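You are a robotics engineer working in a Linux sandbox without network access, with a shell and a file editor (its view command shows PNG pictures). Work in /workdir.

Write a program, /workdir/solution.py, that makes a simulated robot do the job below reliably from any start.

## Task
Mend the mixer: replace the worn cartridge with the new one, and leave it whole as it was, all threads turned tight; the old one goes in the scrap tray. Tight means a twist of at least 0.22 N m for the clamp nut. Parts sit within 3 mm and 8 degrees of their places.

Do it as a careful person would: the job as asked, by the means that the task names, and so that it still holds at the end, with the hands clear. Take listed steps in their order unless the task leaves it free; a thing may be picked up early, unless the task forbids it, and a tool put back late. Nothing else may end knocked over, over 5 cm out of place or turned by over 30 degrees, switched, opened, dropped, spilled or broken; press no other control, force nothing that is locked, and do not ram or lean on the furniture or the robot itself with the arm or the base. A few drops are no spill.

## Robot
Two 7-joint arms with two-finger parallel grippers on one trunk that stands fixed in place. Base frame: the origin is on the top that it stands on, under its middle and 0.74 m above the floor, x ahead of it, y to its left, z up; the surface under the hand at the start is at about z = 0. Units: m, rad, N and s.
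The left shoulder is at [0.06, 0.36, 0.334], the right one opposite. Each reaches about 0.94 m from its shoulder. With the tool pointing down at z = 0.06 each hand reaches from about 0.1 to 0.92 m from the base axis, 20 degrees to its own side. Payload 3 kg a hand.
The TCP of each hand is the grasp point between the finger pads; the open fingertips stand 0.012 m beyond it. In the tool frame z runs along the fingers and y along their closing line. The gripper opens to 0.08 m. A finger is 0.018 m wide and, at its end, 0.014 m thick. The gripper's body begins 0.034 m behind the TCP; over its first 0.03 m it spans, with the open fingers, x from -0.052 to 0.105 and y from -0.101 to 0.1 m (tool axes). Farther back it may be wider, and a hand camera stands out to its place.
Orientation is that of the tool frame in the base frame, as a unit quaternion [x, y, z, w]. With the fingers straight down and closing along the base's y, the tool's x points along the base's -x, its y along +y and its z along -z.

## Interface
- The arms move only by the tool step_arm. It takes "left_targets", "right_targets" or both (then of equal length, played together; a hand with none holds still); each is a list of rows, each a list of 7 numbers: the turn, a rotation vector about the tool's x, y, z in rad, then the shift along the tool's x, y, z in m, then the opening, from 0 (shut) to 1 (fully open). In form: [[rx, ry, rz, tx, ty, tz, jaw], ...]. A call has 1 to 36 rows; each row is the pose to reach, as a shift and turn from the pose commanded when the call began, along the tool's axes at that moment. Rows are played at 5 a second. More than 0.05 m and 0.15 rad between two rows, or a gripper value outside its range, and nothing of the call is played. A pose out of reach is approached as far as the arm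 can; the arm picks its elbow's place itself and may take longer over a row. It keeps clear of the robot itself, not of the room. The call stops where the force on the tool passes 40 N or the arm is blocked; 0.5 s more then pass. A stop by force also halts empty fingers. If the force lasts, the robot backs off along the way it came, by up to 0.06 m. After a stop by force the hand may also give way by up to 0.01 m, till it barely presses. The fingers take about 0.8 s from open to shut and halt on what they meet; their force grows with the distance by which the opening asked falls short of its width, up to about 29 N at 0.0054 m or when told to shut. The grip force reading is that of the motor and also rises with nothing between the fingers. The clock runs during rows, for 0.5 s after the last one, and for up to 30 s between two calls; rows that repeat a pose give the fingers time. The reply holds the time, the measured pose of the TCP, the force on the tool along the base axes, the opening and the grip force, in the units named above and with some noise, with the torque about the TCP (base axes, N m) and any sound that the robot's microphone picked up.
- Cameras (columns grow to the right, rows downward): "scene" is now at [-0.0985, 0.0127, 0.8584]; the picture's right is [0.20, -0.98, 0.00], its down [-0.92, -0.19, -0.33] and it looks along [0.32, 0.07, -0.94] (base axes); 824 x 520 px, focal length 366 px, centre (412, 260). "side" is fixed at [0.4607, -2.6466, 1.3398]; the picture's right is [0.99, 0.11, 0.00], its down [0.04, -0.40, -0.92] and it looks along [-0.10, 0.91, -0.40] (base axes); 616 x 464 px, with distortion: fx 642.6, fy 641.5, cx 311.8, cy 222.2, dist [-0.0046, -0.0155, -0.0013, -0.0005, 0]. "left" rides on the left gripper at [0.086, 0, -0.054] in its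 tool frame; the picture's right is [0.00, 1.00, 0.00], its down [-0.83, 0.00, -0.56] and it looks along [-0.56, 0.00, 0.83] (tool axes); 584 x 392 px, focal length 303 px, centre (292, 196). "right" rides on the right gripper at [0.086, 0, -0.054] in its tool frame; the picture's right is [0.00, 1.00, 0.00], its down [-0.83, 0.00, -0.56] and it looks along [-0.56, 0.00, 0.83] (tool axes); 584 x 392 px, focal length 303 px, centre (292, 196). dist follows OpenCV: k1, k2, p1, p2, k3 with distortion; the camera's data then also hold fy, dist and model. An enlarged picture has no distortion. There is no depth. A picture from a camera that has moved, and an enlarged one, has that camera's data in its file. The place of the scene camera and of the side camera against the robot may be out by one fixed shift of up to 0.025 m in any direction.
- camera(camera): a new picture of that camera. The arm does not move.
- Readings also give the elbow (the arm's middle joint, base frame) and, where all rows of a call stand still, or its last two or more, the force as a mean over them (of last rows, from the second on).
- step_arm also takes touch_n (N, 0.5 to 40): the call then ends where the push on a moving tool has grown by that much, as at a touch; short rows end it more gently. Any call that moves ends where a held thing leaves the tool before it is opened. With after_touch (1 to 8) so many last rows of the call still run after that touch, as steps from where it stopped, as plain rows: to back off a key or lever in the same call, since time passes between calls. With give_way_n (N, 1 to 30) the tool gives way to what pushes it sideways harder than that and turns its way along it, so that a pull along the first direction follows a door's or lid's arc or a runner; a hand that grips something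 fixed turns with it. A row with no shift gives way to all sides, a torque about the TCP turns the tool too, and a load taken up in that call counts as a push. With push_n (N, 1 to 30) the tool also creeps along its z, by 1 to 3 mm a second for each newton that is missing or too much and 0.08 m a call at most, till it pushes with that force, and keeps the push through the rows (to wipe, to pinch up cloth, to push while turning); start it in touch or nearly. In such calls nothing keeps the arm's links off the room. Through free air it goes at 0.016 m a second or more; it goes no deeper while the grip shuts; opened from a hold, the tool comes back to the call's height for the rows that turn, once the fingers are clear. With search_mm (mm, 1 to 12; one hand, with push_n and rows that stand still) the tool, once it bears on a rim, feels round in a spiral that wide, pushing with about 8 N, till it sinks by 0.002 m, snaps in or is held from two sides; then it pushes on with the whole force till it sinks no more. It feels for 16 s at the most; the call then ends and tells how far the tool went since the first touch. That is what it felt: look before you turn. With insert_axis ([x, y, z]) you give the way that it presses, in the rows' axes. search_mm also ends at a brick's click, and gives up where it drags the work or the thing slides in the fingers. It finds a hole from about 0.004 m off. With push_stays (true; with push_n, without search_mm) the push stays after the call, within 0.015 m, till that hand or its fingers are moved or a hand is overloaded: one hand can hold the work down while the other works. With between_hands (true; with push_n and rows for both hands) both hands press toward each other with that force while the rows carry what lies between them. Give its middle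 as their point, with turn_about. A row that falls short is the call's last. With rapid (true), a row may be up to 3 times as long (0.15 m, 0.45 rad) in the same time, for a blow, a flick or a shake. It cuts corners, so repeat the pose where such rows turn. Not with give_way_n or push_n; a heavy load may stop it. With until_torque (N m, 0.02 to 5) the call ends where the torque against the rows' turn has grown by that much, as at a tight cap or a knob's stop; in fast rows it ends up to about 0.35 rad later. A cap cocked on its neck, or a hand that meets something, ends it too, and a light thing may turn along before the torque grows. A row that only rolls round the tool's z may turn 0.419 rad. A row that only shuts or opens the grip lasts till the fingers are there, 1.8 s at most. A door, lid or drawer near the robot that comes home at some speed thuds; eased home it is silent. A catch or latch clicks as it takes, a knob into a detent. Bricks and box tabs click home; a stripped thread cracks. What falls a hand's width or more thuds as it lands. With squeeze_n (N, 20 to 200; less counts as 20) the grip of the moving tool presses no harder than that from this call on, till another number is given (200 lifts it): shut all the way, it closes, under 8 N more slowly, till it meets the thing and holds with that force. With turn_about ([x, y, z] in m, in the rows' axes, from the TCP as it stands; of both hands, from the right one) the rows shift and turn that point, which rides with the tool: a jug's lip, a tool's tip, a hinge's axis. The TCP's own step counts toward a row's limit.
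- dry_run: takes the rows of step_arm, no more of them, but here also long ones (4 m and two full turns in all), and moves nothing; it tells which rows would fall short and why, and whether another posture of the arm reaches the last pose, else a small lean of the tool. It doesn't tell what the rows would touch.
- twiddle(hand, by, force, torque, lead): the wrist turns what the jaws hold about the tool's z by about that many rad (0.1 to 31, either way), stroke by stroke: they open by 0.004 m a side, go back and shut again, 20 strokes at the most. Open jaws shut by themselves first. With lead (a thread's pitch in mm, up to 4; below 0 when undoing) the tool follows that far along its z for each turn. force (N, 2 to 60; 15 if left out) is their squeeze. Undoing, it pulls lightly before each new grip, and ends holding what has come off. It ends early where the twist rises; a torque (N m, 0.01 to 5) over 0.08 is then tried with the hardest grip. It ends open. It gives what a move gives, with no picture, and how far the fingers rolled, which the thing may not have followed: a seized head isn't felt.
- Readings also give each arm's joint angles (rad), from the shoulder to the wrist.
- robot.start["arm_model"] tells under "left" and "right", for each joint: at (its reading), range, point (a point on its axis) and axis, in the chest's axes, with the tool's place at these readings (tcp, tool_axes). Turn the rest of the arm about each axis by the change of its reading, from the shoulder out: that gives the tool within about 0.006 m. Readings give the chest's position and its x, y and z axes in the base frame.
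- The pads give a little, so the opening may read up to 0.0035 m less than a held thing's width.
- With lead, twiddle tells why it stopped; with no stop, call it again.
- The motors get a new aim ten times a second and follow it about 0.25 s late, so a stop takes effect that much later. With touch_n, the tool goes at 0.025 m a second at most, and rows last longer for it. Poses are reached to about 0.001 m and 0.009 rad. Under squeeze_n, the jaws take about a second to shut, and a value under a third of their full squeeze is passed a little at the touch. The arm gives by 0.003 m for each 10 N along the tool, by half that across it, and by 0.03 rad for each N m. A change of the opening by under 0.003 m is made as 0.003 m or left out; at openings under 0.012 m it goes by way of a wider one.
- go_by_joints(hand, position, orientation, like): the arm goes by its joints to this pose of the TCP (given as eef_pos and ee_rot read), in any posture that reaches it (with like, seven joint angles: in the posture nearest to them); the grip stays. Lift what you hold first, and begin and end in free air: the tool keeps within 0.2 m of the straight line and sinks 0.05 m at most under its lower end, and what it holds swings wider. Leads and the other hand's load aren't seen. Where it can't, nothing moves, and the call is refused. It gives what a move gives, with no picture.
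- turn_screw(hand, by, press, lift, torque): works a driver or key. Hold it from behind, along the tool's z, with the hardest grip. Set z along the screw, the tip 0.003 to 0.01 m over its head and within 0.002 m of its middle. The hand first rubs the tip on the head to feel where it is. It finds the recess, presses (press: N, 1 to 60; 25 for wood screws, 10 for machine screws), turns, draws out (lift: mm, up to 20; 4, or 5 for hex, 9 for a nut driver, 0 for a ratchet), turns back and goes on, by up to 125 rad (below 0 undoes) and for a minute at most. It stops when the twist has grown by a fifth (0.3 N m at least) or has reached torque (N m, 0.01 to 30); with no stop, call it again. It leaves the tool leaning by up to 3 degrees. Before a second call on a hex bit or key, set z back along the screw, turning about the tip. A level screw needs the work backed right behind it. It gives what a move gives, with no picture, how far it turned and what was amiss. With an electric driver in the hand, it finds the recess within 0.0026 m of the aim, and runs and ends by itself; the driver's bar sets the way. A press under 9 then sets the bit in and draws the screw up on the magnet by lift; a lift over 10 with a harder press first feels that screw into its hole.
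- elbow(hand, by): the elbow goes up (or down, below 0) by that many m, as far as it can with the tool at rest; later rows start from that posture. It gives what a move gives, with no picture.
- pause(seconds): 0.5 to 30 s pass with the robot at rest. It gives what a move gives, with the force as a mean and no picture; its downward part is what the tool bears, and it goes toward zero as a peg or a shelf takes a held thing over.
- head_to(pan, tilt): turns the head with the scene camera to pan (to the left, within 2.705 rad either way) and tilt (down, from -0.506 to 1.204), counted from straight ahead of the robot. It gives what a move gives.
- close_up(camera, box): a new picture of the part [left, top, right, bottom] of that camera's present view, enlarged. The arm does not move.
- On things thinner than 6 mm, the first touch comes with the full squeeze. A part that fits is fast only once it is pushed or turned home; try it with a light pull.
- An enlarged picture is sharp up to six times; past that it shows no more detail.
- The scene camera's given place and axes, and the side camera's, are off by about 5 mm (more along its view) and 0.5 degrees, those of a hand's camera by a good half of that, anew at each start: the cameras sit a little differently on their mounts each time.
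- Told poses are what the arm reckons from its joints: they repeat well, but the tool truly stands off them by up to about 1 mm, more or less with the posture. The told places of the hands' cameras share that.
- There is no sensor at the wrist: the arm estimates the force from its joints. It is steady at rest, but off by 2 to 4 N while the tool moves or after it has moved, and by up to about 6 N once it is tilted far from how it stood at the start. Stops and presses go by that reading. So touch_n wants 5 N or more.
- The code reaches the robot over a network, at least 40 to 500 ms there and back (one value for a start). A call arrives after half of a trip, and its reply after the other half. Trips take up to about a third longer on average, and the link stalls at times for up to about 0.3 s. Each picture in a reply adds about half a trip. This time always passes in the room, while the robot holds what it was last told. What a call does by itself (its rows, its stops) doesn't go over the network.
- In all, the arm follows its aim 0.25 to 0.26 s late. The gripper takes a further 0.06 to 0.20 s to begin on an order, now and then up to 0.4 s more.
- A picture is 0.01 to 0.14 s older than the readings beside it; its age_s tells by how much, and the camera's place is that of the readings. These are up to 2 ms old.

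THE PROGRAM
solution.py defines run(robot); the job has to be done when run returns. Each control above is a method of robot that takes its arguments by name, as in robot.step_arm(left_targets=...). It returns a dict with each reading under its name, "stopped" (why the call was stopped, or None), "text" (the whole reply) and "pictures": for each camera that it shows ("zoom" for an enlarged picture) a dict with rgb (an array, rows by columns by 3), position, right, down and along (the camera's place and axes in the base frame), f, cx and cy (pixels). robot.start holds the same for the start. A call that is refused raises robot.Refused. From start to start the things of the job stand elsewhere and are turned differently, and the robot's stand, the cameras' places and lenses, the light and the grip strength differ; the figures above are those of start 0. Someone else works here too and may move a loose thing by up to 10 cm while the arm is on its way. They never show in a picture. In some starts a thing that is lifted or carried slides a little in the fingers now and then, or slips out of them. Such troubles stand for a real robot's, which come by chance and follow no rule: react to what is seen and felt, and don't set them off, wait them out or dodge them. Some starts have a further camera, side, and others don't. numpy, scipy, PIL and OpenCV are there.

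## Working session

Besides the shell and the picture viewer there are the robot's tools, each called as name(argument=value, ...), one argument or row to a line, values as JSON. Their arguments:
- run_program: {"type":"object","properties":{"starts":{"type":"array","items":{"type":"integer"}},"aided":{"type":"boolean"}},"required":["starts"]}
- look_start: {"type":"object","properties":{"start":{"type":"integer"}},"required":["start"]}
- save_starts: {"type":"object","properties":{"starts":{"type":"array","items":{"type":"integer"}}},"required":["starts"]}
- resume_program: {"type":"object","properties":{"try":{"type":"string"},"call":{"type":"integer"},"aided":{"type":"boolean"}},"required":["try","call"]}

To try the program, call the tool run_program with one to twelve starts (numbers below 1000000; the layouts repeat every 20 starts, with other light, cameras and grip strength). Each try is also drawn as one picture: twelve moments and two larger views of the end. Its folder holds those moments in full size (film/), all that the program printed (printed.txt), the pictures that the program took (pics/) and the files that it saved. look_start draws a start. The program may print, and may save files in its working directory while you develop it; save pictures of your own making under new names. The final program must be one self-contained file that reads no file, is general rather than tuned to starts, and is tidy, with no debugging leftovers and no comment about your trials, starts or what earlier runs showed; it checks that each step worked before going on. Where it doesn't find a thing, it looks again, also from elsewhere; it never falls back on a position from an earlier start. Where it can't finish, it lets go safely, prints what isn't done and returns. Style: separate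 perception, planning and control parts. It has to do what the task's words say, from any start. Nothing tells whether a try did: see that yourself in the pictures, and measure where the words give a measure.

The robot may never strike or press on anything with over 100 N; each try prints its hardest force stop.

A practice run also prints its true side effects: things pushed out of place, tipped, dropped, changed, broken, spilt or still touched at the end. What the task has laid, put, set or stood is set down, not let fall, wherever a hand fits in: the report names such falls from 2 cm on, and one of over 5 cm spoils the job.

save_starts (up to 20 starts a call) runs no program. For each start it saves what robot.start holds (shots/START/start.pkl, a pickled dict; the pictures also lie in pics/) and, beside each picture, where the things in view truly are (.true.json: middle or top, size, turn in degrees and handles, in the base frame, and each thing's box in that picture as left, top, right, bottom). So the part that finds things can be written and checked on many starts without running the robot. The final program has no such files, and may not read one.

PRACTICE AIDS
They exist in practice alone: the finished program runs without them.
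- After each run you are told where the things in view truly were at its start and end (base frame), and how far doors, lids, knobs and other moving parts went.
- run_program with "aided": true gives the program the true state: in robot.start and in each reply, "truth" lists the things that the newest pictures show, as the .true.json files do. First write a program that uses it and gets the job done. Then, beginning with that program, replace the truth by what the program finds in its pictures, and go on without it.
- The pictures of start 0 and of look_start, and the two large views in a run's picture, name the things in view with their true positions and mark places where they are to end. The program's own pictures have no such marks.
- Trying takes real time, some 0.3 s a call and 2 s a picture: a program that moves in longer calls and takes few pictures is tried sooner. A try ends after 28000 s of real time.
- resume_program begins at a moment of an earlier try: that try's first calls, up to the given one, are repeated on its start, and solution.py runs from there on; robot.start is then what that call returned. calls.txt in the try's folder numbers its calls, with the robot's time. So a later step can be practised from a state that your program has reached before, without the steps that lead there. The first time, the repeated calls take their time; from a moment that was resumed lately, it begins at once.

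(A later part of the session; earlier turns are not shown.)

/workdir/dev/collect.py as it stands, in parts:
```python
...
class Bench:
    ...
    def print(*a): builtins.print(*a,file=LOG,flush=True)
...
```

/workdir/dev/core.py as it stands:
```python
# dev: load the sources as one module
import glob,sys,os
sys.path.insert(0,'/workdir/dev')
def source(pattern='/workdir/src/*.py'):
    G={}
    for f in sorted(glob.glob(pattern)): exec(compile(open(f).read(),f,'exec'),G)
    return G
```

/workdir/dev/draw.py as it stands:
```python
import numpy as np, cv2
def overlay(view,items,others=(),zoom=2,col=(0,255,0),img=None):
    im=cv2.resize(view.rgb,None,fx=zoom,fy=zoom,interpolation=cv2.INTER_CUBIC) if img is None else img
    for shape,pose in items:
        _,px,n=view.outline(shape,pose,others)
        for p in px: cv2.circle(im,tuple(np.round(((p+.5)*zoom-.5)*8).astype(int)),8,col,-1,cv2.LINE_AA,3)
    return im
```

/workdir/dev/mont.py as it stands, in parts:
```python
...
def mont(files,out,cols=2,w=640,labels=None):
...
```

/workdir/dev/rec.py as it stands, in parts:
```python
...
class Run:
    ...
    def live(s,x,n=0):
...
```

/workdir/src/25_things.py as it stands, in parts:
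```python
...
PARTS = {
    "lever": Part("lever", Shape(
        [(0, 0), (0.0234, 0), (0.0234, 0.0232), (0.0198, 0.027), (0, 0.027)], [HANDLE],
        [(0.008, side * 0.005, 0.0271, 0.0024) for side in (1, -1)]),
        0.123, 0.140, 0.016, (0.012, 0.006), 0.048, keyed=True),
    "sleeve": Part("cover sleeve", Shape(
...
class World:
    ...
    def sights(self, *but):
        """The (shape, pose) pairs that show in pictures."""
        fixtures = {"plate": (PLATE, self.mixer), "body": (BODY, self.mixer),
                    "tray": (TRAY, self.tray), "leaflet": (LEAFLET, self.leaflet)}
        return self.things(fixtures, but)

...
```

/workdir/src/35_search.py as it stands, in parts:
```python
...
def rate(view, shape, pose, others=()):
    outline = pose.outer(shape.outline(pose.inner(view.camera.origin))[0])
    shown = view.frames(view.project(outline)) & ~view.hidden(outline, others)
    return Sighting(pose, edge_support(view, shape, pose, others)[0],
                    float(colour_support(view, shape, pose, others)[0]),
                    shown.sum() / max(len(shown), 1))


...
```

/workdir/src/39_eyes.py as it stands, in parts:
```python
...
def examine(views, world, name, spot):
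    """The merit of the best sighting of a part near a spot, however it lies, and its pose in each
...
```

```bash
cd /workdir/dev; cat > t_multi.py <<'E'
from rec import *
from draw import overlay; from mont import mont
ims=[];L=[]
for arg in sys.argv[1:]:
    run,N=arg.split(':'); r=Run(run)
    for x in r.rec:
        if x['fn']=='examine' and x['n']==int(N):
            a=r.live(x['args']); m,p=examine(*a[:4]); sh=PARTS[a[2]].shape; scr=a[1].sights(a[2]); print(arg,x['truth'].get(a[2]))
            for v,q in zip(a[0],p):
                s=rate(v,sh,q,scr); ims.append(overlay(v,[(sh,q)],scr)); L.append(arg+' m%.2f e%.2f c%.2f s%.2f'%(s.merit,s.edges,s.colour,s.shown))
mont(ims,'/tmp/o.png',3,600,L)
E
python3 t_multi.py 025_start6:229 030_start30:493 025_start0:215 025_start4:46 | cut -c1-250; grep -v dry_run ../runs/030_start30/log.txt | awk '$1>=470 && $1<=500' | cut -c1-200
```

```text
025_start6:229 {'name': 'worn cartridge', 'centre': [0.28, 0.1, 0.104], 'size': [0.035, 0.038, 0.072], 'yaw': -90.0, 'tilt': 0, 'foot_top_z': [0.068, 0.14], 'at': 178}
030_start30:493 {'name': 'mixer lever', 'centre': [0.215, -0.041, 0.016], 'size': [0.048, 0.107, 0.032], 'yaw': -9.0, 'tilt': 0, 'foot_top_z': [0.0, 0.032], 'at': 493}
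025_start0:215 {'name': 'pressure ring', 'centre': [0.356, -0.025, 0.005], 'size': [0.037, 0.037, 0.01], 'yaw': -99.0, 'tilt': 0, 'foot_top_z': [0.0, 0.01], 'at': 215}
025_start4:46 {'name': 'mixer lever', 'centre': [0.517, 0.151, 0.019], 'size': [0.048, 0.107, 0.032], 'yaw': -147.0, 'tilt': 50, 'foot_top_z': [-0.025, 0.064], 'at': 46}
 472 1051.2          = go left [300.1 103.7 240. ] twist,pitch,roll [-111.   -0.   -0.] q 0.98 -0.48 -0.17
 473 1051.2          = calibrate [-1.5 -0.9  9.9] [3.3 2.  0.6] mixer [281.  149.9   0. ] -179.7 at[281.  149.9  88. ] tilt 0 ERR[-1.  -0.1  0. ] (true tilt 0)
 476 1061.6          = go left [322.7 627.  110.2] twist,pitch,roll [22. -0.  0.] q -0.36 -0.01 -0.44
 477 1061.6          = examine lever 1 m0.02 at[306.4 629.   32. ] tilt 110 ERR[ 86.7 640.6  32. ] dh 98.8 (true tilt 0)
 477 1061.6        = inspect None
 477 1061.6        > inspect lever [483.4 -16.   14.8]
 482 1078.2          = go right [483.4 -16.  110.2] twist,pitch,roll [39. -0.  0.] q 0.69 0.35 -0.00
 483 1078.2          = examine lever 1 m0.35 at[490.7 -48.9  31.6] tilt 158 ERR[271.1 -37.3  31.6] dh -170.4 (true tilt 0)
 485 1086.2          = go right [434.9 -18.3 144.8] twist,pitch,roll [-48.  -0.   0.] q 0.49 0.20 0.24
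 486 1086.2          = examine lever 2 m0.36 at[496.7 -50.4  25.7] tilt 148 ERR[277.  -38.8  25.7] dh -171.0 (true tilt 0)
 492 1105.9          = go left [438.2 -20.  139.8] twist,pitch,roll [-45.  -0.   0.] q 0.57 0.27 0.21
 493 1105.9          = examine lever 3 m0.34 at[491.1  20.2  26.8] tilt 149 ERR[271.4  31.8  26.8] dh 18.6 (true tilt 0)
 493 1105.9        = inspect None
 493 1105.9        > survey
 497 1118.7          = find_tray m0.58(0.58,0.88,1.00) [375.8 -37.1   0. ] true [0.376, -0.034, 0.004]
 498 1118.7        = find_anywhere lever m0.52 [222. -14.  28.] t177 | m0.25 [273. 147. 122.] t2 | m0.18 [222. 173.  23.] t90 TRUE [0.215, -0.041, 0.016] 0
 498 1118.7        > inspect lever [218.1 -43.9  14.7]
```

View /tmp/o.png

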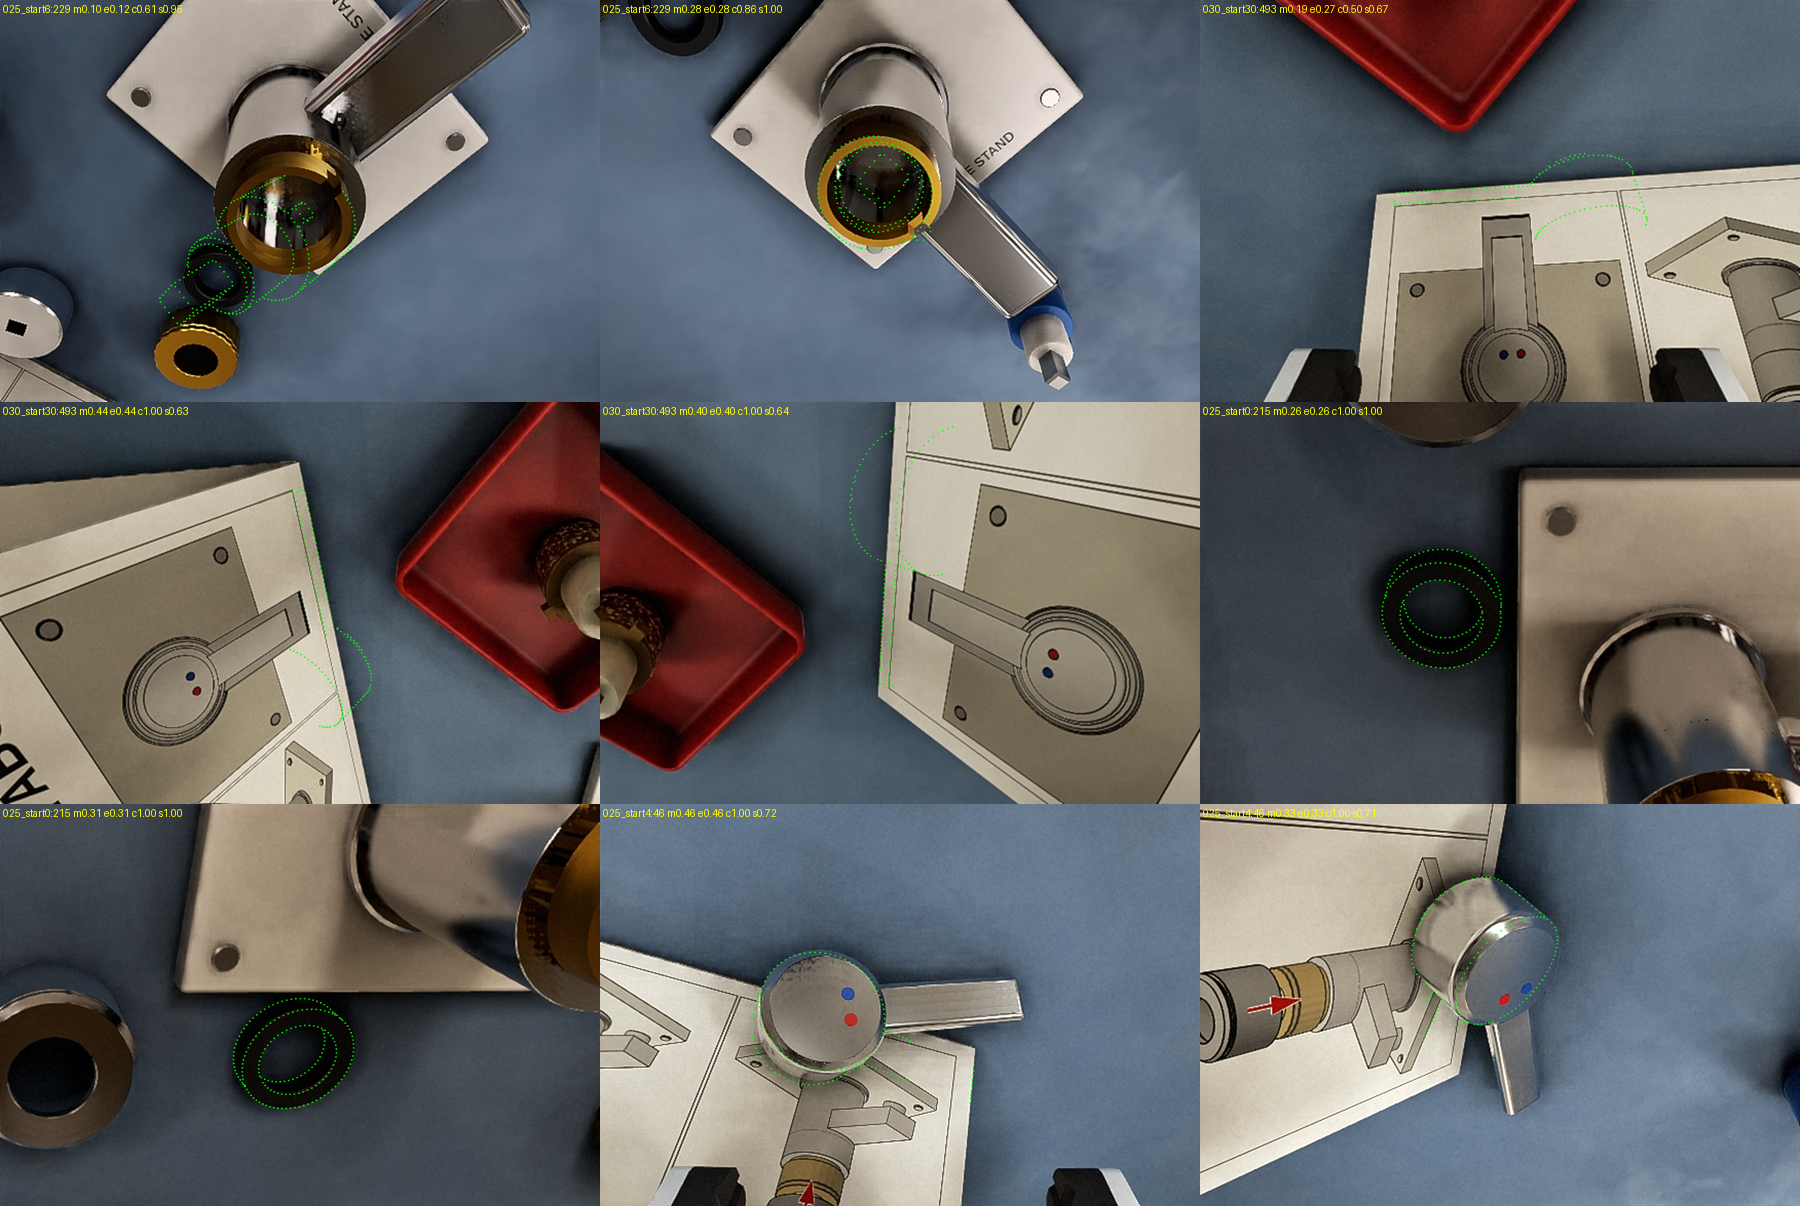

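```bash
cd /workdir; wc -l src/*.py; cat build.sh
```

```text
    36 src/10_head.py
   222 src/20_geometry.py
   161 src/25_things.py
   187 src/30_view.py
   132 src/35_search.py
   123 src/38_find.py
   142 src/39_eyes.py
   199 src/40_reach.py
   267 src/45_plan.py
   137 src/50_control.py
   413 src/60_hands.py
   275 src/70_job.py
  2294 total
#!/bin/bash
cd /workdir
python3 - "$@" <<'P'
import sys,glob
fs=sorted(glob.glob('src/*.py'))+sys.argv[1:]
open('solution.py','w').write('\n\n\n'.join(open(f).read().strip('\n') for f in fs)+'\n')
P
python3 -c "import ast;ast.parse(open('solution.py').read())" && wc -l solution.py
```

```bash
cd /workdir; cat src/60_hands.py
```

```text
# =============================================================================
# Skills: looking, taking, carrying and setting down
# =============================================================================

FIRM_PULL = 35.0   # N, more than any push fit holds


class Worker:
    """The robot at the bench: its arms, its cameras and what it knows."""

    def __init__(self, robot):
        self.world = World()
        self.arms = {side: Arm(robot, side) for side in SHOULDERS}
        self.cameras = {side: Camera(robot, side, lambda arm=arm: arm.tool)
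                        for side, arm in self.arms.items()}
        self.cameras["scene"] = Camera(robot, "scene")
        self.arm = self.arms["right"]   # the one at work; the other rests
        self.load = self.held = None    # the part in its hand, and its pose in the tool frame
        self.leads = {}                 # where to begin looking for parts whose pose is not sure
        self.barred = []                # moves on the way to which an arm was stopped

    # --- getting about -------------------------------------------------------

    def go(self, moves, back=HOVER):
        """Bring a hand to the first of these moves that it can get to, stopping short by back."""
        failed = list(self.barred)
        for move in moves:
            if len(failed) > 40:
                break
            if not any(move.is_like(other) for other in failed):
                self.take_turn(move.side)
                try:
                    if self.arrive(move, back):
                        return move
                except Stopped:
                    self.barred.append(move)
                    raise
                failed.append(move)
        self.barred.clear()
        raise Unreachable("no hand gets there")

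    def arrive(self, move, back):
        """Travel there. An empty hand comes anew if its arm has got numb on the way."""
        arrived = self.travel(move, back)
        if arrived and self.arm.is_numb and not self.load:
            self.unwind(self.arm)
            return self.travel(move, back)
        return arrived

    def travel(self, move, back=0.0):
        arm, hover = self.arms[move.side], backed(move.tool, back)
        points = hand_cloud(move.opening)
        if self.load:
            points = np.vstack([points, self.held.outer(PARTS[self.load].shape.points[::3])])
        routes = ([arm.line_to(hover)] if close_to(arm.tool, hover, 0.02, 0.2) else
                  plan_routes(self.world.obstacles(), move.side, arm.stance, hover, points))
        work = [backed(move.tool, back / 2), move.tool]
        if move.shift is not None:
            work += [move.tool.shifted(share * move.shift) for share in (0.5, 1.0)]
        for route in routes:
            if arm.can_follow(route + work):
                arm.travel(route, None if self.load else move.opening)
                return True
        return False

    def rest(self, side):
        arm, move = self.arms[side], rest_move(side)
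        if not close_to(arm.tool, move.tool, 0.02, 0.2) and not self.travel(move):
            self.unwind(arm)
            if not self.travel(move):
                raise Trouble(f"the {side} hand does not get clear")

    def unwind(self, arm):
        """Lift a hand well over everything and straighten its arm."""
        arm.move_to(arm.tool.shifted(max(0.0, 0.33 - arm.tool.origin[2]) * UP))
        with suppress(Stopped):
            arm.straighten()

    def take_turn(self, side):
        """Let this arm work, with the other out of its way."""
        if self.arm.side != side:
            self.rest(self.arm.side)
            self.arm = self.arms[side]

    def look_from(self, sides, target, unlike=(), rise=HOVER + 0.01):
        now = {side: arm.tool for side, arm in self.arms.items()}
        return self.go(plan_looks(self.world, sides, target, now, unlike, rise), back=0.0)

    # --- looking -------------------------------------------------------------

    def view(self, point=None, size=0.0):
        return self.cameras[self.arm.side].view(point, size)

    def view_of(self, name, pose, margin=0.03):
        shape = PARTS[name].shape
        return self.view(pose.outer(shape.middle), np.max(shape.high - shape.low) + 2 * margin)

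    def screens(self, *but):
        """What may stand between the working hand's camera and a thing."""
        hand = [(fingers(round(self.arm.opening + 0.0005 * bool(self.load), 3)), self.arm.tool)]
        if self.load and self.load not in but:
            hand.append((PARTS[self.load].shape, self.arm.tool @ self.held))
        return self.world.sights(*but) + hand

    def calibrate(self, side):
        """Find how a hand's camera sits, from views of the mixer. The working hand's views also
        tell exactly where the mixer stands."""
        world, camera, tools, views = self.world, self.cameras[side], [], []
        leading = side == working_side(world)
        camera.mount = None
        for _ in range(3):
            target = world.mixer.shifted(0.05 * UP).origin
            tools.append(self.look_from([side], target, tools, rise=0.16).tool)
            views.append(self.view(target, 0.22))
            if leading and len(views) == 1:
                mixer = best_of(search(views[0], WHOLE_MIXER, [world.mixer], 0.04,
                                       LEVEL * [1, 1, 8, 1, 1, 1], step=0.004, swing=0.1), MAYBE)
                if mixer is None:
                    raise Trouble("the hand camera does not show the mixer")
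                world.mixer = Pose.level(mixer.origin * [1, 1, 0], mixer.heading)
        doubt = (0.005, 0.005, 0.03) if leading else (0.001, 0.001, 0.003)
        mount, mixer, support = fit_mount(views, world, doubt)
        if support < (0.55 if leading else SURE):
            raise Trouble(f"the {side} hand's views of the mixer do not agree")
        camera.mount = mount
        if leading:
            world.mixer = mixer

    def ready_camera(self, side):
        """Calibrate this hand's camera before its first use. Tells whether the hand had to move."""
        needed = self.cameras[side].mount is None
        if needed:
            self.calibrate(side)
        return needed

    def survey(self):
        """Look over the bench from the head with both arms at rest; find the tray again."""
        for side in self.arms:
            self.rest(side)
        world, scene = self.world, self.cameras["scene"]
        view = scene.view()
        world.leaflet = find_leaflet(view, world.sights("leaflet")) or world.leaflet
        world.tray = find_tray(view, world.sights("tray", "leaflet")) or world.tray
        world.bench, world.bare = bench_maps(view, world)
        return view

    def wide_views(self, lead):
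        """Views of the bench for as long as they are wanted: over the lead, from the head, and
        from all round the mixer."""
        middle = self.world.mixer.origin
        if lead is not None:
            self.look_with_any(lead * [1, 1, 0], rise=0.24)
            yield self.view()
        whole = self.survey()
        yield self.cameras["scene"].view(middle, 0.5)
        yield whole
        for angle in headings(6):
            with suppress(Trouble):
                self.look_with_any(middle + 0.16 * unit(angle), rise=0.24)
                yield self.view()

    def look_with_any(self, target, unlike=(), rise=HOVER + 0.01):
        """Bring a hand with a calibrated camera over a point."""
        while self.ready_camera(self.look_from(ranked_sides(self.world), target, unlike, rise).side):
            pass

    def inspect(self, name, spot):
        """Look at a spot closely, from as many sides as it takes. Gives the part's pose or None."""
        world, tools, views = self.world, [], []
        aloft = np.linalg.norm((spot - world.mixer.origin)[:2]) < 0.03
        target = spot * [1, 1, 0] + (world.summit if aloft else PARTS[name].shape.middle[2]) * UP
        for count in range(1, 5):
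            self.look_with_any(target, tools, HOVER + (0.03 if aloft else 0.015))
            tools.append(self.arm.tool)
            views.append(self.view(target, 0.17 if name == "lever" else 0.13))
            merit, poses = examine(views, world, name, target)
            if merit < (MAYBE if count < 3 else LIKELY):
                return None
            pose = replace(poses[-1], origin=np.mean([pose.origin for pose in poses], 0))
            target, lead = pose.outer(PARTS[name].shape.middle), np.inf
            if name == "new" and pose.tilt < 0.6:
                angle, lead = turn_to_tab(views, poses, world.sights("leaflet", name))
                pose = pose.turned(angle * pose.axes[:, 2])
            plain = pose.tilt < 0.03 and not aloft and name != "new"
            is_sure = count > 2 or (merit >= SURE and (plain or count > 1))
            if is_sure and (lead > 6 or count == 4):
                return pose
        return None

    def locate(self, name):
        """Make sure of where a loose part is, searching for it if need be."""
        world = self.world
        if name in world.loose and name not in self.leads:
            return
        lead, known = self.leads.get(name), world.loose.pop(name, None)
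        if lead is not None:
            world.strangers.append(lead * [1, 1, 0])
        world.strangers.append(world.mixer.origin + (world.summit - 0.02) * UP)
        pose = None if known is None else self.inspect(name, lead)
        if pose is None:
            pose = self.hunt(name, lead)
        world.strangers.clear()
        world.loose[name] = pose
        self.leads.pop(name, None)

    def hunt(self, name, lead):
        tried = []
        for view in self.wide_views(lead):
            for sighting in find_anywhere(view, self.world, name, self.screens(name))[:3]:
                spot = sighting.pose.outer(PARTS[name].shape.middle)
                if sighting.merit >= MAYBE and all(np.linalg.norm(spot - old) > 0.015 for old in tried):
                    tried.append(spot)
                    with suppress(Trouble):
                        pose = self.inspect(name, spot)
                        if pose is not None:
                            return pose
        raise Trouble(f"the {PARTS[name].title} is nowhere to be seen")

    def doubt(self, name, place):
        self.leads[name] = np.array(place, float)

    def is_holding(self):
        return self.load is not None and self.arm.opening > PARTS[self.load].width - 0.01

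    def check_hold(self):
        """See how the part sits in the hand now."""
        name, arm = self.load, self.arm
        if not self.is_holding():
            raise Slipped(f"the {PARTS[name].title} is not in the hand")
        held = find_in_hand(self.view_of(name, arm.tool @ self.held, 0.018), name, arm.tool,
                            self.held, self.screens(name))
        self.held = self.held if held is None else held

    # --- taking and setting down ---------------------------------------------

    def close_on(self, name):
        self.arm.set_opening(0.0)
        if abs(self.arm.opening - PARTS[name].width) > 0.005:
            raise Trouble(f"the fingers did not close on the {PARTS[name].title}")

    def grip(self, name, pose):
        self.close_on(name)
        self.note_held(name, pose)

    def note_held(self, name, pose):
        held = self.arm.tool.inverse() @ pose
        self.load = name
        self.held = held.shifted([0.0, -held.outer(PARTS[name].waists[0] * UP)[1], 0.0])
        self.world.loose.pop(name, None)

    def comes_free(self, force, way=UP):
        """Whether what is in the fingers follows them under a pull of no more than this."""
        return not self.arm.feel_to(self.arm.tool.shifted(0.014 * way), force, 0.001)

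    def lift_clear(self, way=UP):
        """Draw the held part this way until it is free of the mixer or off the bench."""
        part, arm = PARTS[self.load], self.arm
        if not self.comes_free(FIRM_PULL, way):
            self.let_go()
            raise Trouble(f"the {part.title} does not come free")
        pose = arm.tool @ self.held
        aloft = np.linalg.norm((pose.origin - self.world.mixer.origin)[:2]) < 0.03
        rise = (self.world.summit + 0.015 if aloft else HOVER) - part.lowest(pose)
        arm.move_to(arm.tool.shifted(max(rise, 0.001) * way), 0.012)
        self.check_hold()

    def draw_out(self, name):
        """Slide a part that no hand can take to where there is more room round it."""
        middle = self.world.loose[name].outer(PARTS[name].shape.middle)
        self.doubt(name, middle)
        move = self.go(plan_drags(self.world, name))
        arm = self.arm
        arm.close_in(backed(move.tool, 0.006), steps=1)
        arm.feel_to(arm.tool.shifted(-0.014 * UP))
        self.doubt(name, middle + 0.8 * move.shift)
        arm.follow([pose.shifted(-0.002 * UP)   # the arm's give makes that a light pressure
                    for pose in arm.line_to(arm.tool.shifted(move.shift), 0.004)])
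        arm.move_to(backed(arm.tool, HOVER), 0.015)

    def make_room(self, name):
        """Draw a part that no hand can take into the open, or else take a neighbour away from it."""
        world, takers = self.world, [working_side(self.world)]
        with suppress(Unreachable):
            return self.draw_out(name)
        for other in neighbours(world, name):
            self.locate(other)
            place = world.loose[other].origin * [1, 1, 0]
            with suppress(Unreachable):
                self.try_to_take(other, takers)
            if self.load:
                world.strangers.append(place)
                return self.put_on_bench(takers)
        raise Trouble(f"no hand gets at the {PARTS[name].title}")

    def try_to_take(self, name, takers, to_fit=False):
        """Go to a loose part and lift it, if it is still where it was."""
        pose = self.world.loose[name]
        move = self.go(plan_grasps(self.world, name, takers, to_fit))
        if self.ready_camera(move.side):
            move = self.go([move])
        seen = find_again(self.view_of(name, pose), name, pose, self.screens(name))
        self.doubt(name, pose.outer(PARTS[name].shape.middle))
        if seen is not None and close_to(seen, pose, 0.012, 0.25):
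            self.arm.close_in(seen @ pose.inverse() @ move.tool)
            self.grip(name, seen)
            self.lift_clear(UP if seen.origin[2] > 0.06 else -move.tool.axes[:, 2])

    def pick_up(self, name, takers, to_fit=False):
        for _ in range(7):
            self.locate(name)
            try:
                self.try_to_take(name, takers, to_fit)
            except Unreachable:
                self.make_room(name)
            if self.load:
                return
        raise Trouble(f"there is no getting hold of the {PARTS[name].title}")

    def put_down(self, spots, is_ready):
        """Set the held part on one of the spots that spots() gives. is_ready(view, place) looks at
        the place from above, and notes what it sees."""
        name, arm = self.load, self.arm
        for _ in range(5):
            move = self.go(plan_puts(self.world, arm.side, name, self.held, spots(), arm.tool))
            place = (move.tool @ self.held).outer(PARTS[name].shape.middle[2] * UP)
            if is_ready(self.view(), place * [1, 1, 0]):
                break
        else:
            raise Trouble(f"there is no free place for the {PARTS[name].title}")
        self.check_hold()
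        floor = self.world.floor(place)
        tool = move.tool.shifted((floor - PARTS[name].lowest(move.tool @ self.held)) * UP)
        if arm.feel_to(backed(tool, 0.02), 12.0, 0.005):
            self.world.strangers.append(place * [1, 1, 0])
            raise Trouble(f"something is in the way of the {PARTS[name].title}")
        arm.feel_to(tool.shifted(-0.004 * UP))
        self.let_go()

    def let_go(self):
        """Open the fingers, a crack at first so that the part settles between them, and back off."""
        name, arm = self.load, self.arm
        pose = arm.tool @ self.held
        self.load = None
        self.world.loose[name] = pose
        self.doubt(name, pose.outer(PARTS[name].shape.middle))
        if pose.tilt > 0.1:
            arm.set_opening(PARTS[name].width + 0.005, wait=4)
        arm.set_opening(finger_room(name)[0])
        arm.move_to(backed(arm.tool, HOVER), 0.015)

    def confirm(self, name):
        """See whether a part that was let go stands where it was left."""
        pose = self.world.loose[name]
        if pose.tilt < 0.1:
            upright = Pose.level([*pose.origin[:2], self.world.floor(pose.origin)], pose.heading)
            seen = find_again(self.view_of(name, upright), name, upright, self.screens(name))
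            if seen is not None:
                self.world.loose[name] = seen
                del self.leads[name]

    def put_on_bench(self, takers):
        """Set the held part down, as near upright as can be, for the first of these hands."""
        name, world = self.load, self.world

        def is_free(view, place):
            screens = self.screens("tray", "leaflet", *world.loose)
            if is_bare(view, place, PARTS[name].radius + 0.012, screens):
                return True
            world.strangers.append(place)
            return False

        self.put_down(partial(bench_spots, world, name, {self.arm.side, *takers[:1]}), is_free)
        self.confirm(name)

    def put_in_tray(self):
        name, world = self.load, self.world

        def has_stayed(view, _):
            tray = find_tray(view, self.screens("tray"))
            if tray is None:
                raise Trouble("the tray is not where it was")
            stayed = np.linalg.norm(tray.origin - world.tray.origin) < 0.008
            world.tray = tray
            return stayed

        self.put_down(partial(tray_spots, world), has_stayed)
        self.confirm(name)

    def recover(self):
        """After a trouble, get the hand free: set down what it still holds, or note where that
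        may have fallen."""
        arm = self.arm
        if self.load:
            arm.pause(1.5)
        if self.is_holding():
            self.lift_clear()
            return self.put_on_bench([working_side(self.world)])
        if self.load:
            self.doubt(self.load, arm.tool.origin)
            self.load = None
        arm.set_opening(max(arm.opening, 0.02) + 0.016 if arm.opening > 0.01 else 0.0)
        if arm.tool.origin[2] < 0.15:
            arm.move_to(backed(arm.tool, HOVER), 0.015)

    def give_up(self):
        """Set down whatever is still held, right where the hand is, and get the hand clear."""
        arm = self.arm
        with suppress(Trouble):
            if self.is_holding():
                arm.feel_to(arm.tool.shifted(-arm.tool.origin[2] * UP), stride=0.004)
                self.let_go()
        with suppress(Trouble):
            self.rest(arm.side)
```

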